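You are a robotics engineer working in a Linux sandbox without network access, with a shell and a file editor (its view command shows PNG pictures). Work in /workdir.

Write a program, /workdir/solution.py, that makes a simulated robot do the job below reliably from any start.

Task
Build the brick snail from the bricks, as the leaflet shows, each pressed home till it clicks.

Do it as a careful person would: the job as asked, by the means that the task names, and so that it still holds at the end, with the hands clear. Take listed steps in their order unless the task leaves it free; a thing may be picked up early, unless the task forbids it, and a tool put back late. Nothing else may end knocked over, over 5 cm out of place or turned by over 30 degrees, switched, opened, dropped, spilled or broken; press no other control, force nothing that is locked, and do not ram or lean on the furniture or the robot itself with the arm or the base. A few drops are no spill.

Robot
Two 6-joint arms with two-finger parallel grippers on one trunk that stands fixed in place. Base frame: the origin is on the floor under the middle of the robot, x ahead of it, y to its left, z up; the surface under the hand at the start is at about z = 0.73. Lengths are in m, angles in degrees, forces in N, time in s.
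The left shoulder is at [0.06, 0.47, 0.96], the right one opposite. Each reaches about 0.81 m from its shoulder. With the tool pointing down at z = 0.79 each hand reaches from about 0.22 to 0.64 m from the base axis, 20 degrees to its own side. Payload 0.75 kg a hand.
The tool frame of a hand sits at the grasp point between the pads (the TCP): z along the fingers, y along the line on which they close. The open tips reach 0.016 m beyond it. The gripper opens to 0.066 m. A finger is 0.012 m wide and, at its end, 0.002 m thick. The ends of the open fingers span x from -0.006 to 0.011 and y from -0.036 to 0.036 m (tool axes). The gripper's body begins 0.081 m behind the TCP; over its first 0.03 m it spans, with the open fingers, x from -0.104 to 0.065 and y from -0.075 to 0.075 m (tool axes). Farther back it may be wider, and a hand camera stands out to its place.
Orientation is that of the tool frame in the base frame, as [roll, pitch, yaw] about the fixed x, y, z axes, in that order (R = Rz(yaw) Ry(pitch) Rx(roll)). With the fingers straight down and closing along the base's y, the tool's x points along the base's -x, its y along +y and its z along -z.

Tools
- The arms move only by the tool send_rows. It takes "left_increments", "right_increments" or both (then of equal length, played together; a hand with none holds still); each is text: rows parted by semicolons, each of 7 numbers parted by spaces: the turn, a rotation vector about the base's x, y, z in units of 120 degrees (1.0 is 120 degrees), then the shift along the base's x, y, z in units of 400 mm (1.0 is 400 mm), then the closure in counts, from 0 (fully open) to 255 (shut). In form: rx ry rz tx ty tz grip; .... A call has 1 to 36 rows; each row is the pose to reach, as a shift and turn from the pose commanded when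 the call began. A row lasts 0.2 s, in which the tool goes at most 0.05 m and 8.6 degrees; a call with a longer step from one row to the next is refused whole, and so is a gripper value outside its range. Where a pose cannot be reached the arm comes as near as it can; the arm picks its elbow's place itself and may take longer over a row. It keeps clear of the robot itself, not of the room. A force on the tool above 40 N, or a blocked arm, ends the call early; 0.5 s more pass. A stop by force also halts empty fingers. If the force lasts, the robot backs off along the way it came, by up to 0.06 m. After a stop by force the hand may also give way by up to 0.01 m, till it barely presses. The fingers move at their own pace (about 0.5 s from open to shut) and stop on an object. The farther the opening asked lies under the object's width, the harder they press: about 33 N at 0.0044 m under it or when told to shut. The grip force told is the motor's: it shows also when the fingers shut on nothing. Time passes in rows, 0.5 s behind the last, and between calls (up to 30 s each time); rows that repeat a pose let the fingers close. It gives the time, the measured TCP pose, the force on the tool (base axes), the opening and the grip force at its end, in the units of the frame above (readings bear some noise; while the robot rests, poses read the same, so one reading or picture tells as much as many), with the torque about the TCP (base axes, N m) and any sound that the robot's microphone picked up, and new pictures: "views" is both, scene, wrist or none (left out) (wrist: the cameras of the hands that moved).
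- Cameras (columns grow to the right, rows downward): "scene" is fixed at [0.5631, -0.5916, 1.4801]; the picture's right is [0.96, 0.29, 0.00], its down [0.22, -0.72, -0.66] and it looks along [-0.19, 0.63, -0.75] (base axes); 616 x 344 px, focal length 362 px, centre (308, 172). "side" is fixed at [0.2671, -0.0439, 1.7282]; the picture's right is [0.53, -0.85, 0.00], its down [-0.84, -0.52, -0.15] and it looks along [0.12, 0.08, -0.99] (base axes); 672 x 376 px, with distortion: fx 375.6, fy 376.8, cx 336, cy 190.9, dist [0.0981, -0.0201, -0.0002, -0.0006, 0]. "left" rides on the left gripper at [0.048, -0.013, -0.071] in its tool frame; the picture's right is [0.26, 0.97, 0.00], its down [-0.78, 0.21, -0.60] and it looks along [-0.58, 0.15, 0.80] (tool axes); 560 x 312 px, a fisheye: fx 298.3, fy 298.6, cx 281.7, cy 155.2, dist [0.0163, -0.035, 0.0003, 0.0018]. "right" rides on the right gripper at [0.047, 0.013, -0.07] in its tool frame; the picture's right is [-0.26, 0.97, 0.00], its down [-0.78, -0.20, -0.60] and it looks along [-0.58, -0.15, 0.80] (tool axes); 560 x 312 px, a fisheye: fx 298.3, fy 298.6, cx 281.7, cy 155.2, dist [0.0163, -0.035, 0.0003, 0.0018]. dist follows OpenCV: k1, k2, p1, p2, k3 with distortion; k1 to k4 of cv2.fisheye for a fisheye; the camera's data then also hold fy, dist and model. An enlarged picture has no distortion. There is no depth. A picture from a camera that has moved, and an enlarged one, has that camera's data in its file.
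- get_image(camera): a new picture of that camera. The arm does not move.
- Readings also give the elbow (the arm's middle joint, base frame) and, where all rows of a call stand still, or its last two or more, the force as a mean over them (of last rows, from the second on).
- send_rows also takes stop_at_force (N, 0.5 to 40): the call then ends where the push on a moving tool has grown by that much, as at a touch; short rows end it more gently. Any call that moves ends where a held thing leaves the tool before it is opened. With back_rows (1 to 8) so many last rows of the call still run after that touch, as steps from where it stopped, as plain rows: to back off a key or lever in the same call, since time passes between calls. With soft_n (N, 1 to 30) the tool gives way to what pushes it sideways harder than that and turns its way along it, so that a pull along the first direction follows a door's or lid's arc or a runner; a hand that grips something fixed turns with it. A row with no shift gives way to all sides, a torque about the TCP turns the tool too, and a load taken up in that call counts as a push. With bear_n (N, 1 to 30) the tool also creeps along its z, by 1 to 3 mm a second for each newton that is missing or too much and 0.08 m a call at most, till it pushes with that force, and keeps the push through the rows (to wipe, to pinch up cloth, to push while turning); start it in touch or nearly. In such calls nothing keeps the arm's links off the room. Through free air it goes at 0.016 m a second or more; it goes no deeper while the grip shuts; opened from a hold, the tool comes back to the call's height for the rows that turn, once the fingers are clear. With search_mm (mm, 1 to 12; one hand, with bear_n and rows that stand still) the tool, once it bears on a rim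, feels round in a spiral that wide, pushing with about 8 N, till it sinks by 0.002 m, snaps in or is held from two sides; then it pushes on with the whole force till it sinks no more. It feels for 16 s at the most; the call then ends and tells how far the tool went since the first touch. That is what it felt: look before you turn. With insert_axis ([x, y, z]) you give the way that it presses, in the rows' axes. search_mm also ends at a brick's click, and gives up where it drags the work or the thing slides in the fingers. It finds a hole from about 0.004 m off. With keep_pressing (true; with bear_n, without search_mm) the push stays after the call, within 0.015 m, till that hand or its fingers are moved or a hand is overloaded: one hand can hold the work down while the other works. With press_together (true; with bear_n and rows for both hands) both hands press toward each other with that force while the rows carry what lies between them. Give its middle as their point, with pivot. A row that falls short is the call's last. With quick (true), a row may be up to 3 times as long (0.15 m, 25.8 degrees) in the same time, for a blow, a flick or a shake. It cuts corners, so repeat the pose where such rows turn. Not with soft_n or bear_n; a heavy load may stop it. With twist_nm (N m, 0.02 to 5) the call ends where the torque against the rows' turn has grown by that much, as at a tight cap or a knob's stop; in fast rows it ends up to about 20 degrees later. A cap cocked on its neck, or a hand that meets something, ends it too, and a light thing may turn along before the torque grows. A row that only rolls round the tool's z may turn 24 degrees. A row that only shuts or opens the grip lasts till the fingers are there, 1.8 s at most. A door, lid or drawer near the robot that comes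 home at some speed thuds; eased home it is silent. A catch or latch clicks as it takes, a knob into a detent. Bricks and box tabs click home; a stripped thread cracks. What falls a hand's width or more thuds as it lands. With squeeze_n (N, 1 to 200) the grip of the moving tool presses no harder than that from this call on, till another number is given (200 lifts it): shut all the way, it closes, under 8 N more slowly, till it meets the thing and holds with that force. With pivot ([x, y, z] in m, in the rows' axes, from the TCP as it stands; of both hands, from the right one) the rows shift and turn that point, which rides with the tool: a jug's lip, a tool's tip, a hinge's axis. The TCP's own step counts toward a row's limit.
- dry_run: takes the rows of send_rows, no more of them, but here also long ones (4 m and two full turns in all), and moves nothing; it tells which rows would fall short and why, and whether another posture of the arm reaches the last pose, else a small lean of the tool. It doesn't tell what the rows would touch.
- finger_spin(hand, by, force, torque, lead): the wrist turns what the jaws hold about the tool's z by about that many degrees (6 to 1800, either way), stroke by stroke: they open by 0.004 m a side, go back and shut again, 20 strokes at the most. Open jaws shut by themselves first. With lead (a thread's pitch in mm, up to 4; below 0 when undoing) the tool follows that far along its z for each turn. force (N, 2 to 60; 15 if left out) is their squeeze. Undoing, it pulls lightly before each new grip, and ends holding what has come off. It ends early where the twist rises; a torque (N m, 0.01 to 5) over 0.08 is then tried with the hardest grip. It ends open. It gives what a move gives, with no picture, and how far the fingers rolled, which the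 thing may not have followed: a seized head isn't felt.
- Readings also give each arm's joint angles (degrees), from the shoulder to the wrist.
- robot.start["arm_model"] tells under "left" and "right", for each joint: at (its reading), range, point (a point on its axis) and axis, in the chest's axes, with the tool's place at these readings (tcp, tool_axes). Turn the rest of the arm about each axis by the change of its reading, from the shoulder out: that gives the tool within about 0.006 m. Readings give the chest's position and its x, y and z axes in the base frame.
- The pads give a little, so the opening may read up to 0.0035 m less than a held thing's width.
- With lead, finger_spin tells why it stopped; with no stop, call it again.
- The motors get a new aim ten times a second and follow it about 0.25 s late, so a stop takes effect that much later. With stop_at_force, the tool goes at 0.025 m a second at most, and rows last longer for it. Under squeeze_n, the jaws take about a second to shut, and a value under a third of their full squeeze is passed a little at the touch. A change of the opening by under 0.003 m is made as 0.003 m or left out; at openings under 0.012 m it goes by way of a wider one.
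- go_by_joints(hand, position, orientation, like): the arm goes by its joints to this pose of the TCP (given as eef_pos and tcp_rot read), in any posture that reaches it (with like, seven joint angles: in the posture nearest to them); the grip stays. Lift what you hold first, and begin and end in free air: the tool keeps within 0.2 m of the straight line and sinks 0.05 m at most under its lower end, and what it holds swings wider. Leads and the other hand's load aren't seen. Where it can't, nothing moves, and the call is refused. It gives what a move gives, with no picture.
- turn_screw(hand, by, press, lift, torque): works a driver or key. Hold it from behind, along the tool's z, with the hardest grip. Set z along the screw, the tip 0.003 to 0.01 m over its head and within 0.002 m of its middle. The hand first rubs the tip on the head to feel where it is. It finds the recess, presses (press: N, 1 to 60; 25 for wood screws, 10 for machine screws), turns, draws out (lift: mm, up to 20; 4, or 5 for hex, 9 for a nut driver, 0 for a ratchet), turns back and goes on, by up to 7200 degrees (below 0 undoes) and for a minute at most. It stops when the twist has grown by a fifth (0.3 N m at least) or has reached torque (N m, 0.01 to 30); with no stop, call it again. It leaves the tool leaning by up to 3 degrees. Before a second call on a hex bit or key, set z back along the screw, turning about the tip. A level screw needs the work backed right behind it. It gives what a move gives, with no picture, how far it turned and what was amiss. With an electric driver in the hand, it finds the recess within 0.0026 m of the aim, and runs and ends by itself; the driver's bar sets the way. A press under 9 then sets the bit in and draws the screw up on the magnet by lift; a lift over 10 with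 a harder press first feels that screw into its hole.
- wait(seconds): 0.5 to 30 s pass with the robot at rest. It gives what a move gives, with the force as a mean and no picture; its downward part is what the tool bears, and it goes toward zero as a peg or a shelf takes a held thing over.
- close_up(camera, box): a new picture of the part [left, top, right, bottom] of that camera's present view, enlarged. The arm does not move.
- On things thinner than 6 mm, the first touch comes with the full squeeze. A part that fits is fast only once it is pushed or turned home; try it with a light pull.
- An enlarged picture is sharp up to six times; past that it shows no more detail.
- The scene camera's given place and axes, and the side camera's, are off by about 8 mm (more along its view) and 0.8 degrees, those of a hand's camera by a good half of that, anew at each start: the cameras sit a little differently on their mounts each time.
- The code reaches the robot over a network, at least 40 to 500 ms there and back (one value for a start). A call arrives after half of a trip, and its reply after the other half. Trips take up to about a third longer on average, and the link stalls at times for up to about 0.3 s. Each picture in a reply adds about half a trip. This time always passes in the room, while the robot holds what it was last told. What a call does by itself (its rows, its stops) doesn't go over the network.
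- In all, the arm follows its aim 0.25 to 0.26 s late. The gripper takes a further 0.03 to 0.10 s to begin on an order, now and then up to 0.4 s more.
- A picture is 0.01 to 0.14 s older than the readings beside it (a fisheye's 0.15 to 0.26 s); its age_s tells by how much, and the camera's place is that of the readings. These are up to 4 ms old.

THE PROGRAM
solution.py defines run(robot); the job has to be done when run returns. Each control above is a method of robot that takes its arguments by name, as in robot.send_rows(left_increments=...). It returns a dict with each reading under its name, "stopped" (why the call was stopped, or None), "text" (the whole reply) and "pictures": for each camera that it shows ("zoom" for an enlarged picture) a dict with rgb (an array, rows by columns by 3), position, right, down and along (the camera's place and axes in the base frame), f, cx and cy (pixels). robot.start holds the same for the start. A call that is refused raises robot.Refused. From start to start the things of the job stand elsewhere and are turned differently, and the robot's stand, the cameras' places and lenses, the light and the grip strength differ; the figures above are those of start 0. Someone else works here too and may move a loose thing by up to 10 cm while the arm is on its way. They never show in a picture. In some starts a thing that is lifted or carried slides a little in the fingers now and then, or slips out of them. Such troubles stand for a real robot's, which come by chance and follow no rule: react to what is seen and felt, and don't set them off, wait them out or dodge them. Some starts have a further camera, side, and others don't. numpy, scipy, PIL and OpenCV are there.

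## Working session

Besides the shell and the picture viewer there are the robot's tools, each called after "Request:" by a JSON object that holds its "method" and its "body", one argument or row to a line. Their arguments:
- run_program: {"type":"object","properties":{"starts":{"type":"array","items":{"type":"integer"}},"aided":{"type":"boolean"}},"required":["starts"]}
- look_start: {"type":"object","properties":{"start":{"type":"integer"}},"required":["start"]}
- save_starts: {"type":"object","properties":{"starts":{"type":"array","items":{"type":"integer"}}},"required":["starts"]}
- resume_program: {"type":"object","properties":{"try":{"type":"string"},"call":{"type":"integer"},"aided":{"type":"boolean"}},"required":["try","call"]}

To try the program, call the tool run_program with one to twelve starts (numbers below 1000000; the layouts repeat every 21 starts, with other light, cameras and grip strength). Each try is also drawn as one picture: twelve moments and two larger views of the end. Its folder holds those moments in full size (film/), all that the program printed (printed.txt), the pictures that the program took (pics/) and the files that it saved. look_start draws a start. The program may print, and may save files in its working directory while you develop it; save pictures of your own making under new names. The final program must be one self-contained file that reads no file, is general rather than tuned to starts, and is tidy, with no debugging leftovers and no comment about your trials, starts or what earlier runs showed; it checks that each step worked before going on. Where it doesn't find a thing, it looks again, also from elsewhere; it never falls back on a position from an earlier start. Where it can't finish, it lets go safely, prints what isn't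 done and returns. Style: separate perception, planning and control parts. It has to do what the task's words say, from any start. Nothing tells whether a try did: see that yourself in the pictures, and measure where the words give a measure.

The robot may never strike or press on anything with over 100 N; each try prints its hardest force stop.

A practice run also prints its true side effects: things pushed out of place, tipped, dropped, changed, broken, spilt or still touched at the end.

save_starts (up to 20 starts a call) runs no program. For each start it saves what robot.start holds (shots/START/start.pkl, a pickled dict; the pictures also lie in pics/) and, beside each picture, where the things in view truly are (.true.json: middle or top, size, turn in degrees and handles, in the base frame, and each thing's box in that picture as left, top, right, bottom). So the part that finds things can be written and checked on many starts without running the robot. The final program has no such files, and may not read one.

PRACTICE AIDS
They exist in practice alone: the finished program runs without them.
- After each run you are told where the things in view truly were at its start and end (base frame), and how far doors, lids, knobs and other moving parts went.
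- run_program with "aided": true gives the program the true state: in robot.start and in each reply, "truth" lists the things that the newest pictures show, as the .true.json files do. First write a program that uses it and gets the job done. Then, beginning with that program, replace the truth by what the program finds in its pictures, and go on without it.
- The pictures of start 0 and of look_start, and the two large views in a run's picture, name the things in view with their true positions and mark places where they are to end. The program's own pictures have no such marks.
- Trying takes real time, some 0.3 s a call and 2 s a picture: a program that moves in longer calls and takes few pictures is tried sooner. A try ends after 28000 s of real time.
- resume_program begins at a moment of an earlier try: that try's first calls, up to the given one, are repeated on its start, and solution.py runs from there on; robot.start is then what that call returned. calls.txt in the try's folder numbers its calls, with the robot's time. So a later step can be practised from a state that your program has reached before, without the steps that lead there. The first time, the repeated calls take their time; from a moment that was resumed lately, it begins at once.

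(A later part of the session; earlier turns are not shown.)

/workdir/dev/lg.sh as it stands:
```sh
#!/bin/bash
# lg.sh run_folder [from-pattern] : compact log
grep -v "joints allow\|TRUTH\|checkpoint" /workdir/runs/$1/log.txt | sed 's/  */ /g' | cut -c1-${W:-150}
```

```bash
cd /workdir && W=210 dev/lg.sh 028_start10 | sed -n '57,93p;301,323p;479,527p;640,677p'
```

```text
RELAY yellow 2x4 brick [0.504 0.08 ] right 3.29 0.0476 lean [0.574 0. ]
 go [ -0.9 2.5 4.5 | 0.3 0.4 -0.2] t 112 w 0.0481 [-6.18, -9.0, 1.44] sync [-0.954 -1.274 -1.527]
 sight brick 4 rise 0 0.78 0.89 n361 [ 6.7 7.3 0.7 | 0.2 0.0 0.6]
 pic 9 locate
 go [ -0.7 1.6 2.7 | 0.2 0.3 -0.5] t 114 w 0.0481 [-6.37, -8.69, 1.92] sync [-0.867 -1.134 -1.667]
 sight brick 4 rise 0 0.73 0.88 n361 [ 0.9 0.5 0.7 | -0.2 0.3 -0.0]
 pic 10 locate
 go [ 0.6 2.4 4.0 | 0.4 0.2 -0.3] t 116 w 0.0481 [-7.01, -10.21, 2.33] sync [-0.666 -1.655 -1.635]
 go [ -0.8 1.4 -0.2 | -0.1 0.2 -0.3] t 118 w 0.0481 [8.41, 12.41, -4.2] sync [ 1.406 -1.022 4.457]
 go [ 1.8 1.1 3.8 | -0.1 0.3 -0.3] t 119 w 0.0481 [-6.89, -9.9, 1.83] sync [-0.354 -2.512 -1.035]
 go [ -1.5 0.7 -1.3 | -0.1 0.4 0.0] t 121 w 0.0481 [8.15, 12.51, -3.98] sync [ 1.215 -0.412 4.088]
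 go [ -0.2 0.8 2.5 | 0.2 0.3 -0.2] t 122 w 0.0481 [-6.5, -9.59, 2.16] sync [-1.034 -0.632 -2.2 ]
 go [ -1.3 0.4 -1.6 | -0.2 0.4 -0.2] t 124 w 0.0481 [8.41, 12.2, -3.86] sync [ 1.337 -0.561 4.227]
 go [ 1.3 -0.9 2.6 | -0.1 0.1 -0.1] t 126 w 0.0481 [-6.85, -9.54, 1.63] sync [-1.314 -0.35 -2.488]
 go [ -3.2 0.9 -3.1 | -0.1 0.4 0.0] t 127 w 0.0481 [8.02, 11.75, -4.19] sync [1.022 0.168 3.246]
 go [ -1.1 1.0 1.1 | 0.3 0.1 -0.2] t 129 w 0.0481 [-6.61, -10.28, 2.37] sync [-1.171 -0.05 -2.94 ]
 go [ 1.7 3.6 12.6 | 0.9 -0.6 -0.2] t 131 w 0.0481 [-5.0, -7.68, 2.47] sync [-0.894 -0.257 -1.966]
 go [ -1.7 -0.3 -3.5 | -0.1 0.4 -0.3] t 133 w 0.0481 [7.83, 11.66, -4.62] sync [1.087 0.149 3.285]
 go [ -2.1 1.8 -2.0 | 0.1 0.3 -0.1] t 134 w 0.0481 [8.35, 12.32, -4.32] sync [ 1.229 -0.342 3.601]
 go [ -0.1 1.4 1.3 | 0.1 0.2 -0.4] t 136 w 0.0481 [-5.73, -8.74, 2.43] sync [-0.516 -1.341 -1.848]
 go [ -1.2 0.4 -1.1 | -0.1 0.2 -0.0] t 137 w 0.0481 [8.46, 12.32, -3.89] sync [ 1.061 -0.027 3.726]
 go [ -0.7 0.8 2.1 | 0.3 0.1 -0.1] t 139 w 0.0481 [-6.67, -10.14, 2.15] sync [-1.316 -0.007 -2.951]
 go [ -0.3 0.1 -1.8 | -0.2 0.2 0.1] t 141 w 0.0481 [7.38, 11.19, -3.84] sync [ 1.202 -0.264 3.579]
 go [ 0.1 0.1 1.2 | -0.1 0.0 -0.1] t 142 w 0.0481 [-4.47, -5.98, 1.82] sync [-0.887 -0.383 -1.627]
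 go [ 2.0 4.9 14.7 | 1.1 -0.7 0.3] t 144 w 0.0481 [-2.3, -3.94, 1.63] sync [-0.824 -0.207 -0.64 ]
 go [ 0.2 0.2 -2.4 | -0.2 0.5 -0.2] t 145 w 0.0481 [7.98, 12.1, -4.77] sync [ 1.647 -1.337 4.201]
 go [ -0.8 0.1 -2.7 | -0.3 0.3 -0.1] t 147 w 0.0481 [7.83, 12.57, -4.24] sync [ 1.427 -0.652 4.225]
 go [ 1.3 -0.8 1.2 | -0.1 -0.1 0.2] t 148 w 0.0481 [-6.71, -9.81, 2.05] sync [-1.214 -0.06 -2.913]
 go [ -1.3 0.6 -2.2 | -0.3 0.2 0.2] t 150 w 0.0481 [7.93, 12.11, -4.27] sync [ 1.201 -0.333 3.676]
 go [ -0.3 0.8 0.6 | -0.1 0.2 -0.2] t 152 w 0.0481 [-6.59, -10.09, 2.2] sync [-0.65 -1.134 -2.048]
 go [ 0.2 1.1 7.7 | 0.3 -0.1 -0.1] t 154 w 0.0481 [-3.65, -5.72, 2.11] sync [-0.673 -0.488 -1.33 ]
 go [ -1.1 -0.5 -3.7 | -0.2 0.3 -0.2] t 155 w 0.0481 [8.07, 11.84, -5.2] sync [ 1.113 -0.095 3.278]
 go [ -2.5 1.2 -3.4 | -0.3 0.2 0.2] t 157 w 0.0481 [8.12, 12.54, -4.21] sync [ 1.297 -0.183 3.664]
 go [ 0.9 -0.2 0.1 | 0.2 0.2 -0.2] t 158 w 0.0481 [-6.5, -9.77, 2.33] sync [-0.915 -0.342 -2.736]
 go [ 3.1 5.1 16.6 | 1.4 -0.6 -0.1] t 160 w 0.0481 [0.43, 0.22, 1.89] sync [-0.57 -0.105 0.444]
SETBACK the fingers do not get down to the yellow 2x4 brick
 go [ -0.3 1.5 0.6 | 0.1 -0.1 0.3] t 166 w 0.0481 [4.52, 1.0, 0.39] sync [0.368 0.219 1.475]
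RELAY yellow 2x2 brick [ 0.533 -0.028] right 1.84 0.0476 lean [0.423 0. ]
 go [ -2.1 -1.0 -3.6 | -0.5 0.9 -0.1] t 483 w 0.0481 [-7.38, -8.36, 1.14] sync [-0.59 -1.815 -2.089]
 sight brick 2 rise 0 0.77 0.89 n209 [ 7.2 6.8 0.7 | 0.1 -0.0 0.6]
 pic 40 locate
 go [ -0.0 1.1 -0.3 | -0.0 0.3 -0.0] t 486 w 0.0481 [-7.7, -8.09, 1.98] sync [-0.512 -1.56 -2.345]
 sight brick 2 rise 0 0.69 0.87 n209 [ 0.9 1.0 0.9 | -0.0 -0.2 0.1]
 pic 41 locate
 go [ -0.9 0.5 -1.6 | -0.1 0.6 0.0] t 488 w 0.0481 [-2.71, -2.88, 2.14] sync [-0.165 -1.732 -0.064]
 go [ -0.8 1.4 -0.8 | 0.2 0.3 -0.1] t 489 w 0.0481 [9.86, 11.37, -3.33] sync [ 1.399 -0.267 4.579]
 go [ 0.6 0.6 0.9 | 0.2 0.3 -0.3] t 491 w 0.0481 [-7.92, -8.98, 1.8] sync [-0.681 -1.521 -2.616]
 go [ 1.0 2.1 7.9 | 0.8 0.0 -0.2] t 492 w 0.0481 [1.8, 2.28, 1.18] sync [-0.502 -0.393 1.315]
 go [ -1.5 -2.0 -2.8 | -0.6 0.8 0.1] t 494 w 0.0481 [2.79, 2.89, -3.22] sync [ 1.146 -0.96 1.979]
 go [ 1.1 0.5 -0.2 | -0.1 0.4 -0.2] t 496 w 0.0481 [10.08, 11.46, -3.12] sync [ 1.986 -1.476 5.59 ]
 go [ 0.9 0.1 1.0 | 0.1 0.5 0.1] t 497 w 0.0481 [-7.91, -8.97, 2.05] sync [-0.64 -1.564 -2.457]
 go [ 0.9 0.2 5.9 | 0.3 0.4 -0.3] t 499 w 0.0481 [-5.34, -6.31, 2.22] sync [-0.443 -1.519 -1.049]
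 go [ -0.1 -0.9 0.4 | -0.2 0.5 -0.1] t 501 w 0.0481 [6.4, 6.41, -3.21] sync [ 1.192 -0.832 3.375]
 go [ 0.7 1.6 6.6 | 0.6 -0.1 -0.2] t 502 w 0.0481 [-2.68, -3.45, 1.5] sync [-0.707 -0.596 -0.656]
 go [ -0.8 -0.9 -1.5 | -0.3 0.6 -0.2] t 504 w 0.0481 [4.57, 5.13, -3.68] sync [ 1.235 -1.062 2.799]
 go [ -1.0 1.3 -0.2 | 0.0 0.3 -0.2] t 506 w 0.0481 [10.06, 11.58, -3.39] sync [ 1.465 -0.488 5. ]
 go [ 0.9 0.7 1.4 | -0.0 0.3 0.2] t 507 w 0.0481 [-5.0, -5.74, 1.5] sync [-0.558 -1.473 -1.597]
 go [ 1.2 1.5 8.6 | 0.6 0.0 -0.1] t 509 w 0.0481 [-2.04, -1.89, 2.03] sync [-0.687 -0.737 -0.109]
SETBACK the fingers do not get down to the yellow 2x2 brick
 go [ -1.6 2.0 -0.8 | -0.0 -0.3 0.2] t 514 w 0.0481 [4.22, 0.99, 0.66] sync [0.171 0.708 0.92 ]
PICK red 2x2 slope [ 0.528 -0.116] 1.61 0.0476
 go [ -0.2 0.6 -2.9 | -0.2 0.7 0.0] t 771 w 0.0481 [-5.28, -3.91, 1.1] sync [ 0.253 -2.724 -0.44 ]
 sight slope 2 rise 0 0.76 0.88 n137 [ 10.6 5.7 -0.3 | -0.0 -0.2 0.1]
 pic 65 locate
 go [ 2.3 2.2 5.4 | 0.5 -0.5 -0.0] t 773 w 0.0481 [-1.64, -0.56, 1.8] sync [-0.789 -0.605 -0.285]
 sight slope 2 rise 0 0.74 0.85 n137 [ 1.4 1.3 0.1 | 0.2 0.3 0.0]
 pic 66 locate
 go [ 2.1 2.3 12.7 | 0.7 -0.8 -0.0] t 775 w 0.0481 [-1.87, -1.4, -0.68] sync [-0.465 0.322 -0.751]
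 go [ 1.5 1.7 2.8 | 0.2 0.3 0.2] t 777 w 0.0481 [3.38, 2.43, -2.53] sync [ 2.123 -3.446 3.658]
 go [ 4.2 4.4 19.1 | 1.3 -1.4 -0.0] t 778 w 0.0481 [-2.17, -1.23, -0.14] sync [-0.867 0.158 -0.872]
 go [ -1.1 -0.4 -0.9 | -0.1 0.7 0.2] t 780 w 0.0481 [-1.35, -0.81, -1.35] sync [ 1.467 -1.869 1.023]
 go [ 3.6 2.8 13.1 | 0.6 -0.8 0.2] t 782 w 0.0481 [-1.98, -0.87, -0.84] sync [ 1.572 -2.391 0.939]
 go [ -3.2 -1.5 -7.5 | -0.4 0.9 -0.1] t 784 w 0.0481 [4.44, 3.23, -3.46] sync [1.253 0.227 2.039]
 go [ -0.4 -0.4 2.5 | 0.2 0.1 -0.0] t 786 w 0.0481 [-0.94, -0.7, -1.59] sync [ 0.237 1.253 -0.988]
 go [ -1.9 -0.3 -6.8 | -0.4 0.8 0.2] t 787 w 0.0481 [5.39, 3.55, -3.16] sync [ 2.011 -1.315 2.866]
 go [ 4.0 3.5 16.1 | 1.0 -1.3 0.1] t 789 w 0.0481 [0.26, 0.23, 0.47] sync [ 0.317 0.196 -0.303]
 go [ 7.6 6.4 32.5 | 1.9 -2.3 -0.2] t 791 w 0.0481 [-0.96, -0.19, 0.81] sync [ 0.339 -0.745 0.004]
 go [ 2.3 2.2 11.5 | 0.7 -0.9 0.3] t 792 w 0.0481 [-4.43, -3.03, -0.29] sync [ 0.084 0.207 -2.03 ]
 go [ 0.5 1.9 -2.2 | 0.1 0.2 -0.1] t 794 w 0.0481 [7.41, 5.67, -1.53] sync [ 2.297 -1.885 3.738]
 go [ 2.9 2.5 13.1 | 0.8 -1.0 0.2] t 796 w 0.0481 [0.38, 0.15, -0.18] sync [ 0.157 0.857 -0.561]
 go [ -0.9 0.2 -4.1 | -0.2 0.8 -0.1] t 798 w 0.0481 [3.12, 2.36, -2.47] sync [ 2.272 -2.434 2.969]
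 go [ 5.7 4.8 19.9 | 1.3 -1.5 0.2] t 799 w 0.0481 [-0.97, -0.98, 0.47] sync [ 1.046 -2.116 0.637]
 go [ -3.8 -2.9 -11.9 | -0.6 1.1 -0.2] t 801 w 0.0481 [5.33, 3.71, -3.17] sync [1.666 0.492 2.116]
 go [ 2.0 2.1 8.4 | 0.6 -0.6 0.2] t 803 w 0.0481 [1.36, 1.55, -0.7] sync [ 0.942 -0.042 0.529]
 go [ -3.3 -1.8 -10.0 | -0.4 1.0 -0.1] t 804 w 0.0481 [8.35, 5.97, -3.08] sync [1.748 0.597 3.368]
 go [ 2.4 0.9 7.6 | 0.6 -0.6 0.1] t 806 w 0.0481 [1.59, 1.37, -1.67] sync [0.687 0.544 0.34 ]
 go [ 5.5 2.9 23.1 | 1.2 -1.5 -0.0] t 808 w 0.0481 [-2.45, -2.14, -0.47] sync [ 0.651 -0.177 -0.798]
 go [ 3.2 2.1 9.4 | 0.7 -0.9 -0.0] t 810 w 0.0481 [3.98, 2.95, -1.49] sync [0.676 0.746 1.062]
 go [ -3.3 -2.4 -10.0 | -0.4 1.1 -0.1] t 812 w 0.0481 [9.98, 7.17, -2.95] sync [1.776 0.741 3.717]
 go [ 5.8 2.6 15.6 | 1.1 -1.1 -0.2] t 813 w 0.0481 [-1.82, -1.26, -0.45] sync [ 1.275 -2.246 0.579]
 go [ -2.2 0.6 -4.7 | -0.3 0.8 0.0] t 815 w 0.0481 [3.34, 2.54, -2.31] sync [ 1.973 -1.676 2.523]
 go [ 1.1 1.3 6.7 | 0.7 -0.7 -0.0] t 817 w 0.0481 [1.3, 1.18, -1.04] sync [-0.42 2.359 -0.828]
 go [ -2.0 0.1 -7.4 | -0.4 0.8 0.2] t 819 w 0.0481 [7.66, 5.15, -3.43] sync [ 2.278 -1.29 4.017]
 go [ 6.0 4.5 19.5 | 1.2 -1.4 0.2] t 820 w 0.0481 [-1.01, -0.65, -0.57] sync [ 1.433 -3.109 1.364]
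 go [ -4.5 -1.7 -10.0 | -0.7 1.3 -0.2] t 822 w 0.0481 [5.9, 4.51, -2.91] sync [ 1.961 -0.424 2.912]
 go [ 4.3 3.1 14.1 | 0.9 -1.0 0.2] t 824 w 0.0481 [-3.34, -2.21, -0.28] sync [ 0.659 -1.576 -0.373]
 go [ 5.5 3.8 26.5 | 1.2 -1.7 0.2] t 826 w 0.0481 [-2.35, -1.66, 0.69] sync [ 0.169 -0.423 -0.527]
 go [ 2.8 2.0 10.7 | 0.7 -0.8 -0.1] t 827 w 0.0481 [2.53, 2.03, -1.32] sync [0.18 0.664 0.822]
 go [ -4.2 -2.4 -9.7 | -0.4 1.1 -0.0] t 829 w 0.0481 [6.08, 4.21, -2.92] sync [1.226 1.112 2.021]
 go [ 0.0 0.9 5.4 | 0.4 -0.2 -0.1] t 831 w 0.0481 [-0.8, -0.19, -1.32] sync [ 0.129 1.194 -0.637]
 go [ -1.9 -0.5 -7.6 | -0.4 0.8 0.2] t 832 w 0.0481 [11.4, 8.41, -3.2] sync [ 2.329 -0.688 5.002]
 go [ 3.4 3.3 13.1 | 0.9 -1.1 0.1] t 834 w 0.0481 [2.62, 1.58, -0.86] sync [0.579 0.181 0.568]
 go [ -3.9 -2.4 -10.3 | -0.7 1.1 -0.3] t 836 w 0.0481 [5.93, 4.38, -3.52] sync [1.735 0.042 2.862]
 go [ 3.0 1.3 9.4 | 0.5 -0.8 0.2] t 838 w 0.0481 [1.31, 0.96, -1.97] sync [0.734 0.136 0.574]
 go [ -2.9 -0.9 -9.5 | -0.6 1.3 -0.2] t 840 w 0.0481 [1.72, 1.21, -3.17] sync [ 2.444 -2.187 2.359]
 go [ 4.8 3.9 14.9 | 1.0 -1.1 0.1] t 841 w 0.0481 [-0.02, 0.5, -0.59] sync [ 1.517 -2.25 1.223]
 go [ 5.5 4.0 25.9 | 1.3 -1.5 -0.3] t 843 w 0.0481 [-3.98, -3.15, -0.22] sync [ 0.731 -1.212 -0.719]
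SETBACK the fingers do not get down to the red 2x2 slope
 go [ 0.5 0.4 -1.3 | 0.1 -0.6 0.5] t 848 w 0.0481 [4.23, 0.84, 0.62] sync [0.329 0.667 0.918]
RELAY red 2x2 slope [0.503 0.169] left 0.17 0.0476 lean [0. 0.]
 go [ 2.1 -0.2 6.5 | -0.3 -1.0 0.3] t 1052 w 0.0473 [-4.94, 3.04, 0.36] sync [-0.982 -0.126 -2.03 ]
 sight slope 2 rise 0 0.86 0.92 n147 [ -2.9 -4.7 -0.2 | -0.8 0.3 -0.3]
 pic 82 locate
 go [ 1.2 0.9 2.4 | 0.2 -0.7 0.2] t 1054 w 0.0473 [0.94, -0.5, 1.89] sync [-1.017 0.127 -0.11 ]
 sight slope 2 rise 0 0.79 0.91 n147 [ -0.0 -0.4 0.5 | -0.2 0.2 -0.0]
 pic 83 locate
 go [ 2.5 -1.4 3.4 | -0.5 -1.1 0.3] t 1056 w 0.0473 [-4.17, 2.88, 1.49] sync [-1.489 0.619 -2.573]
 go [ 0.5 -0.8 0.8 | -0.4 -0.4 0.0] t 1058 w 0.0473 [7.98, -4.9, -3.46] sync [0.651 0.678 2.284]
 go [ -0.0 -1.2 1.3 | -0.3 -0.4 -0.2] t 1060 w 0.0473 [-6.2, 4.31, 1.23] sync [-1.354 0.129 -2.85 ]
 go [ 2.2 -2.5 3.1 | -0.5 -0.8 -0.1] t 1061 w 0.0473 [-5.67, 3.69, 2.26] sync [-1.315 0.078 -2.657]
 go [ 2.6 -2.6 1.1 | -0.5 -0.9 -0.1] t 1063 w 0.0473 [7.13, -4.93, -3.6] sync [0.778 0.611 1.71 ]
 go [ -1.7 -0.2 -2.7 | -0.1 0.2 0.0] t 1065 w 0.0473 [7.38, -5.3, -3.59] sync [0.931 0.419 2.232]
 go [ 0.9 -2.4 0.9 | -0.1 -0.2 -0.0] t 1066 w 0.0473 [-6.72, 4.07, 1.05] sync [-0.844 -0.522 -2.352]
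 go [ -0.6 0.4 -3.0 | -0.2 -0.1 0.0] t 1068 w 0.0473 [8.57, -5.4, -3.2] sync [0.888 0.825 2.31 ]
 go [ -1.2 0.0 -1.5 | -0.1 -0.2 -0.2] t 1069 w 0.0473 [-6.56, 3.92, 1.5] sync [-1.11 0.46 -3.037]
 go [ -0.9 1.6 -2.1 | -0.1 0.5 0.0] t 1071 w 0.0473 [7.49, -4.22, -3.81] sync [0.975 0.212 2.686]
 go [ 1.2 -1.2 -0.2 | -0.2 -0.0 -0.0] t 1072 w 0.0473 [-6.73, 3.98, 1.16] sync [-0.777 -0.585 -2.132]
 go [ -0.5 0.5 -2.3 | -0.0 -0.0 0.0] t 1074 w 0.0473 [-0.4, 0.33, 1.94] sync [-0.562 -0.032 -0.262]
 go [ 0.0 0.8 -0.1 | 0.2 0.2 0.1] t 1076 w 0.0473 [0.53, -0.8, -3.52] sync [0.648 0.015 0.558]
 go [ -0.5 -0.0 0.0 | -0.1 0.0 0.2] t 1078 w 0.0473 [0.59, -0.23, 2.03] sync [-0.755 -0.008 0.11 ]
 shut 0.0304 33.0
 go [ -0.1 0.7 0.0 | 0.2 0.2 0.0] t 1081 w 0.0304 [1.05, -0.83, -3.46] sync [0.651 0.104 0.721]
 held 0.79 n115 [ -0.3 0.4 -0.8 | 0.2 -0.1 0.1]
 to [0.252 0.046]
 go [ -0.4 -0.5 -0.0 | 0.1 -0.1 0.0] t 1085 w 0.0304 [0.55, -0.33, 2.04] sync [-0.526 -0.334 0.292]
 held 0.73 n114 [ -0.1 0.0 0.2 | -0.1 0.1 0.0]
 go [ -0.5 -1.5 5.3 | -0.1 -0.1 -0.2] t 1088 w 0.0304 [-1.67, 3.1, 14.08] sync [-0.145 -0.189 -0.692]
 go [ -0.1 2.3 -1.8 | 0.8 0.2 0.2] t 1091 w 0.0395 [0.85, -1.27, -3.41] sync [ 0.79 -0.265 0.834]
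 go [ -4.2 -1.4 -2.3 | 0.1 0.4 -0.1] t 1096 w 0.0395 [2.22, -0.94, -1.63] sync [0.062 0.568 0.489]
PICK red 2x2 slope [0.252 0.044] 0.46 0.0476
 go [ -0.2 0.9 0.5 | 0.3 -0.3 0.0] t 1102 w 0.0481 [-3.13, -8.29, 0.77] sync [-1.263 -0.021 -2.849]
 sight slope 2 rise 0 0.54 0.56 n137 [ -0.3 1.9 1.0 | -0.0 0.0 -0.3]
 sight slope 2 rise 0.006 0.54 0.58 n137 [ -0.4 1.8 0.9 | -0.6 0.3 -0.1]
 sight slope 2 rise -0.006 0.32 0.26 n137 [ 0.1 -0.8 -0.4 | 0.4 0.1 -0.1]
 pic 84 lost
SETBACK the red 2x2 slope is not where it was seen
 go [ -1.0 -7.7 -2.6 | -0.6 0.3 -0.5] t 1106 w 0.0395 [-0.92, -2.84, -1.23] sync [-0.586 0.59 -1.14 ]
```

```bash
cd /workdir && for s in 0 1 3; do echo "#### $s"; W=190 dev/lg.sh 028_start$s | grep -n "=====\|SETBACK\|SET \|RELAY\|DRAG\|PICK\|STOP\|HANGS\|TOP\|MEND\|TEXT\|SITE\| to \[" | grep -v "=====" | head -64; done
```

```text
#### 0
13:SITE [ 0.06 -0.47 0.96] [ -75.0 -45.0 0.0 | 0.0 0.0 15.0]
21:RELAY white 2x2 brick [ 0.398 -0.11 ] right 0.07 0.0476 lean [0. 0.]
49: to [ 0.348 -0.146]
54:SITE [ 0.06 -0.47 0.96] [ -60.0 -60.0 0.0 | 0.0 0.0 15.0]
74:RELAY yellow 2x4 brick [ 0.457 -0.265] right 3.61 0.04360000000000001 lean [-0. -0.174]
86: to [ 0.54 -0.29]
91:PICK yellow 2x4 brick [ 0.54 -0.29] 0.16 0.0476
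131: SET yellow 2x4 brick attempts 3 heard: click
147:RELAY yellow 2x4 brick [0.512 0.12 ] left 0.48 0.0476 lean [0.259 0. ]
163: to [ 0.332 -0.082]
170:PICK yellow 2x4 brick [ 0.333 -0.083] 0.28 0.0476
205: SET yellow 2x4 brick attempts 2 heard: click
213:PICK yellow 2x2 slope [ 0.369 -0.224] 0.46 0.0476
236: SET yellow 2x2 slope attempts 1 heard: click
245:RELAY red 2x3 brick [0.533 0.247] left 0.21 0.0476 lean [-0.174 0. ]
257: to [ 0.316 -0.082]
264:PICK red 2x3 brick [ 0.317 -0.084] 0.23 0.0476
287: SET red 2x3 brick attempts 1 heard: click
295:PICK white 2x3 brick [ 0.442 -0.33 ] 0.16 0.0476
322: SET white 2x3 brick attempts 1 heard: click
331:RELAY yellow 2x2 brick [0.409 0.244] left 0.37 0.0476 lean [-0. -0.259]
343: to [ 0.316 -0.082]
350:PICK yellow 2x2 brick [ 0.316 -0.085] 0.20 0.0476
356:SETBACK the yellow 2x2 brick is not where it was seen
369:PICK yellow 2x2 brick [ 0.286 -0.137] 0.21 0.0476
392: SET yellow 2x2 brick attempts 1 heard: click
400:DRAG blue 2x4 brick [ 0.627 -0.119] [-0.069 -0.058 0. ] lean [-0.089 -0.492]
418:PICK blue 2x4 brick [ 0.563 -0.172] 1.06 0.0476
449: SET blue 2x4 brick attempts 1 heard: click
457:PICK white 2x2 brick [ 0.347 -0.019] 0.14 0.0476
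484: SET white 2x2 brick attempts 1 heard: click
494:RELAY red 2x2 slope [0.418 0.108] left 0.02 0.0476 lean [0. 0.]
506: to [ 0.316 -0.002]
512:PICK red 2x2 slope [ 0.315 -0.003] 0.64 0.0476
544: SET red 2x2 slope attempts 2 heard: click
552:PICK white 2x2 brick [ 0.341 -0.15 ] 0.17 0.0476
585: SET white 2x2 brick attempts 3 heard: click
594:RELAY red 2x2 slope [0.443 0.345] left 0.34 0.0476 lean [0.174 0. ]
608: to [ 0.316 -0.002]
615:PICK red 2x2 slope [ 0.318 -0.003] 0.58 0.0476
643: SET red 2x2 slope attempts 2 heard: click
652:RELAY yellow 2x3 brick [0.704 0.253] left 2.19 0.0476 lean [0.5 0. ]
667:SETBACK the fingers do not get down to the yellow 2x3 brick
680:RELAY yellow 2x3 brick [0.704 0.253] left 2.42 0.0476 lean [ 0.5 -0. ]
694: to [ 0.348 -0.018]
702:PICK yellow 2x3 brick [ 0.349 -0.019] 0.61 0.0476
730: SET yellow 2x3 brick attempts 2 heard: click
739:RELAY black round [0.476 0.046] left 0.19 0.0316 lean [ 0.123 -0.123]
764:SETBACK the fingers do not get down to the black round
777:RELAY black round [0.476 0.046] left 0.23 0.0316 lean [ 0.15 -0.087]
793: to [ 0.364 -0.034]
800:PICK black round [ 0.365 -0.034] 0.02 0.0316
835: SET black round attempts 3 
873: TOP 
900: TOP 
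925: TOP 
948: TOP 
951:RELAY black round [0.605 0.129] left 0.87 0.0316 lean [ 0.296 -0.171]
963: to [ 0.348 -0.018]
970:PICK black round [ 0.349 -0.02 ] 0.03 0.0316
999: SET black round attempts 1 
1020:SETBACK the green 2x12 plate is not where it was seen
#### 1
13:SITE [ 0.06 -0.47 0.96] [ -30.0 -150.0 0.0 | 0.0 0.0 0.0]
21:RELAY blue 2x4 brick [ 0.502 -0.377] right 0.16 0.0476 lean [0. 0.]
35: to [ 0.412 -0.322]
40:SITE [ 0.06 -0.47 0.96] [ -30.0 -150.0 0.0 | 0.0 0.0 0.0]
41:RELAY red 2x2 slope [ 0.59 -0.258] right 0.39 0.0476 lean [0.087 0. ]
53: to [ 0.396 -0.258]
58:SITE [ 0.06 -0.47 0.96] [ -30.0 -150.0 0.0 | 0.0 0.0 0.0]
69: TEXT stopped in row 12 (right hand): the held thing left the tool; the commanded pose is now the measured one
70: STOPPED stopped in row 12 (right hand): the held thing left the tool; the commanded pose is now the measured one [-3.7, -1.1, -0.6] [-3.587 -5.013 5.895 -0.015 -3.182 -3.699] [-0.112 -1.947
71:SETBACK the right arm was stopped: stopped in row 12 (right hand): the held thing left the tool; the commanded pose is now the measured one
83:SITE [ 0.06 -0.47 0.96] [ -15.0 -45.0 0.0 | 0.0 0.0 0.0]
104:PICK yellow 2x4 brick [ 0.427 -0.185] 0.26 0.0476
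255: SET yellow 2x4 brick attempts 23 
280: TOP 
302: TOP 
316: TOP 
329: TOP heard: click
331:DRAG yellow 2x4 brick [ 0.665 -0.077] [-0.05 0. 0. ] lean [ 0.475 -0.433]
355:RELAY yellow 2x4 brick [ 0.623 -0.09 ] right 3.10 0.0476 lean [0.5 0. ]
385: to [ 0.428 -0.178]
390:PICK yellow 2x4 brick [ 0.435 -0.183] 0.23 0.0476
635: SET yellow 2x4 brick attempts 38 heard: click
643:RELAY yellow 2x2 slope [ 0.658 -0.288] right 1.88 0.0476 lean [0.423 0. ]
663: to [ 0.604 -0.402]
668:PICK yellow 2x2 slope [ 0.606 -0.409] 0.45 0.0476
711:SETBACK the fingers do not get down to the yellow 2x2 slope
721:PICK yellow 2x2 slope [ 0.598 -0.406] 3.45 0.0476
754:SETBACK the fingers do not get down to the yellow 2x2 slope
764:PICK yellow 2x2 slope [ 0.598 -0.406] 6.45 0.0476
1025: SET yellow 2x2 slope attempts 33 heard: click
1041:RELAY red 2x3 brick [0.485 0.086] left 0.14 0.0636 lean [-0. -0.087]
1088:SETBACK the fingers do not get down to the red 2x3 brick
1099:RELAY red 2x3 brick [0.485 0.086] left 0.29 0.0476 lean [-0.087 0. ]
1135: to [ 0.364 -0.018]
1142:PICK red 2x3 brick [ 0.365 -0.019] 0.28 0.0476
1151:SETBACK the red 2x3 brick is not where it was seen
1162:RELAY red 2x3 brick [0.373 0.082] left 0.19 0.0476 lean [-0.174 0. ]
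1200: to [ 0.364 -0.018]
1207:PICK red 2x3 brick [ 0.364 -0.02 ] 0.28 0.0476
1274: SET red 2x3 brick attempts 9 heard: click
1282:PICK white 2x3 brick [ 0.358 -0.395] 0.23 0.0476
1516:SETBACK the white 2x3 brick does not find its studs
1518: to [ 0.364 -0.402]
1534:SITE [ 0.06 -0.47 0.96] [ -45.0 -45.0 0.0 | 0.0 0.0 0.0]
1536:RELAY white 2x2 brick [ 0.459 -0.074] right 0.16 0.0476 lean [-0. -0.087]
1581:SETBACK the fingers do not get down to the white 2x2 brick
1590:SITE [ 0.06 -0.47 0.96] [ -45.0 -45.0 0.0 | 0.0 0.0 0.0]
1592:RELAY white 2x2 brick [ 0.459 -0.073] right 0.31 0.0476 lean [-0. -0.087]
1608: to [ 0.38 -0.178]
1613:SITE [ 0.06 -0.47 0.96] [ -45.0 -45.0 0.0 | 0.0 0.0 0.0]
1647:PICK white 2x3 brick [ 0.377 -0.387] 0.16 0.0476
1697: SET white 2x3 brick attempts 5 
1709:RELAY yellow 2x2 brick [0.401 0.157] left 0.21 0.0476 lean [-0. -0.174]
1725: to [ 0.364 -0.018]
1731:PICK yellow 2x2 brick [ 0.365 -0.022] 0.19 0.0476
1828: SET yellow 2x2 brick attempts 12 heard: click
1849: MEND heard: click
1855:PICK blue 2x4 brick [ 0.4 -0.325] 0.15 0.0476
1882: SET blue 2x4 brick attempts 1 heard: click
1890:PICK white 2x2 brick [ 0.373 -0.182] 0.19 0.0476
2031: TEXT stopped in row 7 (right hand): the force on the tool passed its limit at 41 N (the readings are from after the stop); the commanded pose is now the measured one
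2032: STOPPED stopped in row 7 (right hand): the force on the tool passed its limit at 41 N (the readings are from after the stop); the commanded pose is now the measured one [3.35, 2.79, 40.75] 
2130:SETBACK the white 2x2 brick does not find its studs
2132: to [ 0.38 -0.178]
#### 3
13:SITE [0.06 0.47 0.96] [ -15.0 105.0 0.0 | 0.0 0.0 0.0]
44:PICK yellow 2x4 brick [0.308 0.243] 0.70 0.041600000000000005
109: SET yellow 2x4 brick attempts 5 heard: click
117:PICK yellow 2x4 brick [ 0.289 -0.062] 0.70 0.0476
144: SET yellow 2x4 brick attempts 1 heard: click
160:RELAY yellow 2x2 slope [ 0.447 -0.204] right 0.14 0.0476 lean [-0. 0.]
172: to [ 0.3 -0.002]
178:PICK yellow 2x2 slope [0.302 0.002] 0.48 0.0476
201: SET yellow 2x2 slope attempts 1 heard: click
209:PICK red 2x3 brick [0.316 0.18 ] 0.19 0.0476
237: SET red 2x3 brick attempts 2 heard: click
246:RELAY white 2x3 brick [ 0.261 -0.208] right 0.05 0.0476 lean [0. 0.]
260: to [ 0.268 -0.018]
266:PICK white 2x3 brick [ 0.269 -0.017] 0.19 0.0476
299: SET white 2x3 brick attempts 3 heard: click
307:PICK yellow 2x2 brick [0.609 0.264] 1.10 0.0476
347: SET yellow 2x2 brick attempts 2 heard: click
356:RELAY blue 2x4 brick [ 0.362 -0.167] right 0.06 0.0476 lean [0. 0.]
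368: to [ 0.3 -0.002]
374:PICK blue 2x4 brick [ 0.302 -0. ] 0.19 0.0476
419: HANGS
428:PICK white 2x2 brick [0.434 0.299] 0.24 0.0476
457: SET white 2x2 brick attempts 1 heard: click
465:PICK red 2x2 slope [0.314 0.297] 0.65 0.0476
492: SET red 2x2 slope attempts 1 heard: click
501:RELAY white 2x2 brick [ 0.405 -0.062] right 0.03 0.0476 lean [0. 0.]
513: to [0.316 0.014]
519:PICK white 2x2 brick [0.315 0.013] 0.22 0.0476
550: SET white 2x2 brick attempts 1 heard: click
559:RELAY red 2x2 slope [ 0.507 -0.281] right 0.10 0.0476 lean [0. 0.]
571: to [ 0.3 -0.002]
577:PICK red 2x2 slope [0.301 0. ] 0.54 0.0476
607: SET red 2x2 slope attempts 2 heard: click
615:PICK yellow 2x3 brick [0.389 0.087] 0.74 0.0476
646: SET yellow 2x3 brick attempts 2 
657:PICK black round [0.262 0.324] 0.04 0.0316
709: SET black round attempts 4 
750: TOP heard: pop
762: MEND heard: click
785: TOP 
810: TOP 
835: TOP 
837:PICK black round [0.38 0.001] 0.26 0.0316
876: SET black round attempts 3 
912: TOP 
935: TOP 
958: TOP 
981: TOP 
```

View /workdir/runs/028_start10/v084_lost.jpg

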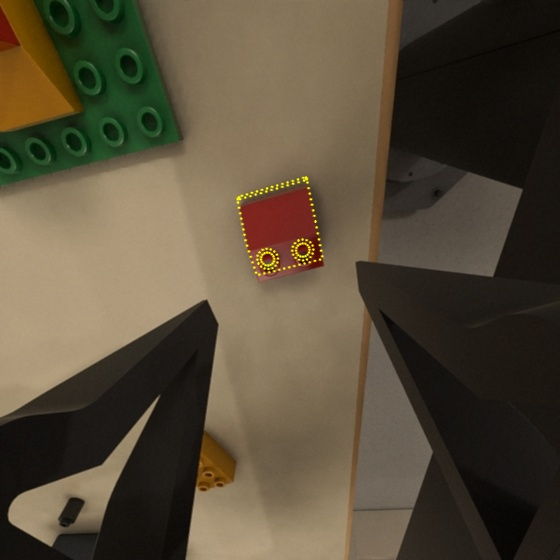

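```bash
cd /workdir && W=170 dev/lg.sh 028_start1 | sed -n '58,72p;104,200p' | grep -v "pic \|held 0"
```

```text
SITE [ 0.06 -0.47 0.96] [ -30.0 -150.0 0.0 | 0.0 0.0 0.0]
 plate grasp 2.970370227476147 [ 48.0 -32.0 23.4 | 0.0 0.0 90.0]
 go [ -0.4 -0.1 0.5 | 0.0 0.6 0.2] t 108 w 0.0304 [-7.65, -4.64, 1.04] sync [-0.805 -0.892 -1.852]
 sight plate 12 rise 0 0.80 0.87 n953 [ 6.5 -2.9 1.1 | -0.1 -0.7 -0.7]
 go [ -0.9 -0.8 0.9 | -0.1 0.9 0.3] t 110 w 0.0304 [-0.64, 0.12, 1.56] sync [-0.484 -1.204 1.087]
 sight plate 12 rise 0 0.80 0.86 n726 [ 0.2 0.1 0.1 | 0.0 -0.1 0.1]
 go [ -1.0 -1.1 -0.7 | -0.1 0.6 0.1] t 112 w 0.0304 [1.65, 1.04, 1.91] sync [-0.453 -0.41 1.152]
 go [ -1.7 -0.5 1.0 | 0.0 0.7 0.0] t 114 w 0.0304 [0.74, 0.3, 2.52] sync [-0.634 -0.364 1.017]
 shut 0.0244 33.6
 TEXT stopped in row 12 (right hand): the held thing left the tool; the commanded pose is now the measured one
 STOPPED stopped in row 12 (right hand): the held thing left the tool; the commanded pose is now the measured one [-3.7, -1.1, -0.6] [-3.587 -5.013 5.895 -0.015 -3.182 -3
SETBACK the right arm was stopped: stopped in row 12 (right hand): the held thing left the tool; the commanded pose is now the measured one
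 go [ -5.5 -2.3 -4.8 | -0.6 1.5 -0.0] t 121 w 0.0039 [2.86, 1.07, -3.54] sync [1.061 0.686 1.907]
PICK yellow 2x4 brick [ 0.427 -0.185] 0.26 0.0476
 go [ -3.7 0.5 -3.2 | 0.3 1.1 0.3] t 183 w 0.0476 [5.82, 4.43, -2.89] sync [1.064 0.34 2.499]
 sight brick 4 rise 0 0.78 0.90 n361 [ 0.7 -0.4 -1.3 | 0.0 -0.5 0.1]
 go [ -3.7 0.2 -4.6 | -0.0 1.6 0.3] t 185 w 0.0476 [0.3, 0.26, 1.53] sync [ 0.041 -0.687 0.958]
 sight brick 4 rise 0 0.72 0.86 n361 [ 0.1 -0.0 0.5 | 0.0 -0.2 0.0]
 go [ -2.5 -0.0 -0.8 | 0.2 0.9 0.1] t 186 w 0.0476 [2.08, 1.17, 0.51] sync [ 0.236 -0.195 1.244]
 go [ -2.1 -2.6 -3.5 | 0.1 1.0 -0.2] t 188 w 0.0476 [5.39, 4.12, -3.2] sync [0.994 0.288 2.343]
 go [ -1.2 0.5 -2.1 | 0.2 0.6 -0.3] t 189 w 0.0476 [-3.24, -2.9, 1.4] sync [-0.537 -0.174 -1.12 ]
 go [ -1.3 -1.9 -2.5 | -0.1 0.7 -0.0] t 190 w 0.0476 [5.5, 4.01, -3.24] sync [0.942 0.232 2.305]
 go [ -1.4 -1.2 -1.8 | -0.1 0.5 0.2] t 192 w 0.0476 [-4.58, -3.34, 1.78] sync [-0.704 -0.043 -1.319]
 go [ -2.1 -1.5 1.0 | -0.0 0.0 -0.0] t 193 w 0.0476 [5.6, 4.07, -2.95] sync [0.312 0.865 2.128]
 go [ -0.7 -1.8 1.7 | -0.2 -0.1 0.2] t 194 w 0.0476 [-5.02, -3.51, 1.18] sync [-1.298 0.206 -1.703]
 go [ -0.4 -1.0 -0.4 | -0.1 0.3 -0.0] t 196 w 0.0476 [5.46, 4.38, -3.61] sync [0.711 0.158 2.111]
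 go [ 0.0 1.4 0.4 | 0.2 0.1 0.2] t 197 w 0.0476 [-4.37, -3.15, 1.71] sync [-0.776 -0.368 -1.384]
 go [ -0.5 1.0 0.4 | 0.3 -0.1 -0.2] t 199 w 0.0476 [0.97, 0.73, 1.83] sync [-0.734 0.078 0.034]
 shut 0.0304 33.0
 go [ -0.4 0.0 1.6 | 0.1 -0.1 -0.0] t 202 w 0.0304 [1.09, 0.69, -3.76] sync [0.186 0.527 0.313]
 go [ -2.7 -3.1 -0.0 | -1.7 -2.4 -0.2] t 207 w 0.0304 [-6.06, -2.18, 0.73] sync [-2.515 2.984 -5.177]
 sight plate 12 rise 0 0.67 0.79 n643 [ -5.0 4.7 -0.1 | 0.5 0.6 -0.2]
 go [ -2.5 -3.1 -1.2 | -1.5 -2.3 -0.2] t 209 w 0.0304 [-6.11, -1.76, 0.98] sync [-2.211 2.731 -5.267]
 sight plate 12 rise 0 0.67 0.81 n776 [ 0.1 -0.0 0.7 | -0.1 0.2 0.1]
 REL [ 4.9 3.8 6.1 | 3.2 -1.4 -0.2]
 go [ -0.2 -2.2 -1.7 | -1.0 -1.9 0.0] t 213 w 0.0304 [-6.12, -2.1, 1.15] sync [-1.752 1.828 -4.455]
 sight plate 12 rise 0 0.67 0.81 n790 [ 3.5 1.9 -0.1 | -0.0 0.1 0.4]
 REL [ 1.6 1.9 5.7 | 2.3 -0.8 -0.0]
 go [ 0.4 -3.8 -3.3 | -0.9 -2.1 -0.2] t 218 w 0.0304 [3.94, 1.34, -2.57] sync [-0.837 3.11 -1.888]
 sight plate 12 rise 0 0.66 0.81 n766 [ 1.6 0.0 0.2 | -0.0 -0.1 0.0]
 REL [ 3.8 3.4 5.7 | 2.3 -1.0 0.1]
 go [ 0.0 -2.9 -2.8 | -1.1 -1.9 -0.1] t 222 w 0.0304 [4.89, 2.15, -2.72] sync [-0.717 2.942 -1.037]
 sight plate 12 rise 0 0.67 0.82 n777 [ 2.5 1.3 -0.0 | -0.0 -0.0 0.1]
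 REL [ 3.8 2.0 5.6 | 2.1 -0.8 -0.3]
 go [ -0.4 -3.3 -0.7 | -1.0 -1.7 0.1] t 227 w 0.0304 [-2.81, -1.1, -1.24] sync [-1.144 2.161 -3.301]
 sight plate 12 rise 0 0.68 0.81 n776 [ 1.0 0.3 -0.2 | 0.0 -0.0 0.1]
 REL [ 3.7 2.9 5.6 | 2.4 -0.9 -0.1]
 go [ -0.8 -4.5 -2.2 | -1.0 -1.6 -0.3] t 231 w 0.0304 [-1.64, -0.76, -2.22] sync [-1.145 2.43 -3.127]
 sight plate 12 rise 0 0.67 0.81 n758 [ 1.1 0.6 0.1 | -0.0 0.0 -0.0]
 REL [ 2.1 3.2 5.6 | 2.2 -0.7 0.3]
 go [ -2.8 -3.5 -4.3 | -1.1 -1.0 -0.4] t 235 w 0.0304 [2.54, 0.84, -2.57] sync [-0.66 2.139 -1.287]
 sight plate 12 rise 0 0.68 0.81 n791 [ 2.1 0.8 0.0 | 0.0 0.0 0.1]
 REL [ 3.9 2.9 5.6 | 2.1 -1.0 -0.2]
 go [ -1.6 -4.5 -2.5 | -0.8 -1.4 -0.5] t 240 w 0.0304 [4.03, 1.39, -2.09] sync [-0.887 2.647 -1.181]
 sight plate 12 rise 0 0.67 0.81 n773 [ 1.1 0.2 -0.1 | -0.0 -0.0 0.0]
 REL [ 3.4 1.7 5.7 | 2.0 -0.9 0.1]
 go [ -2.2 -3.1 -1.6 | -0.9 -1.3 -0.1] t 244 w 0.0304 [1.28, 0.57, -2.18] sync [-1.075 2.858 -1.809]
 sight plate 12 rise 0 0.68 0.81 n780 [ 1.0 0.9 -0.1 | 0.1 -0.0 0.1]
 REL [ 2.8 1.8 5.7 | 2.0 -0.9 -0.0]
 go [ -2.4 -2.7 -2.5 | -1.0 -1.3 -0.2] t 249 w 0.0304 [3.43, 1.48, -2.38] sync [-0.903 3.06 -1.154]
 sight plate 12 rise 0 0.69 0.82 n788 [ 0.6 0.3 0.0 | -0.1 0.1 0.0]
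 REL [ 2.7 1.9 5.4 | 1.9 -0.6 -0.2]
 go [ -3.2 -4.3 -3.0 | -0.8 -0.8 -0.2] t 253 w 0.0304 [3.91, 1.83, -2.36] sync [-0.781 2.52 -0.491]
 sight plate 12 rise 0 0.68 0.80 n790 [ 1.7 0.6 0.0 | 0.0 -0.1 0.1]
 REL [ 3.0 1.5 5.5 | 1.8 -0.8 -0.2]
 go [ -3.0 -3.9 -1.8 | -0.6 -0.8 -0.1] t 257 w 0.0304 [0.55, 0.13, -1.52] sync [-1.034 2.227 -1.859]
 sight plate 12 rise 0 0.67 0.81 n793 [ 1.2 0.7 -0.0 | 0.0 -0.0 0.1]
 REL [ 1.6 1.8 5.4 | 1.9 -0.6 -0.1]
 go [ -3.7 -4.8 -4.4 | -0.6 -0.6 -0.1] t 262 w 0.0304 [3.4, 1.26, -2.59] sync [-0.782 2.611 -0.942]
 sight plate 12 rise 0 0.68 0.80 n789 [ 0.7 0.4 0.2 | -0.0 0.0 0.1]
 REL [ 2.5 0.5 5.1 | 1.6 -0.6 -0.0]
 go [ -3.5 -3.6 -2.0 | -0.8 -0.7 -0.2] t 266 w 0.0304 [-2.66, -0.68, -2.3] sync [-1.196 2.369 -2.609]
 sight plate 12 rise 0 0.68 0.81 n792 [ 1.0 0.5 -0.2 | 0.0 0.0 0.1]
 REL [ 3.2 0.8 5.1 | 1.8 -0.6 -0.2]
 go [ -3.2 -5.3 0.3 | -0.9 -0.8 0.0] t 270 w 0.0304 [-2.37, -0.59, -1.86] sync [-1.459 2.525 -2.414]
 sight plate 12 rise 0 0.67 0.80 n788 [ 0.8 0.2 -0.0 | -0.0 -0.0 0.0]
```

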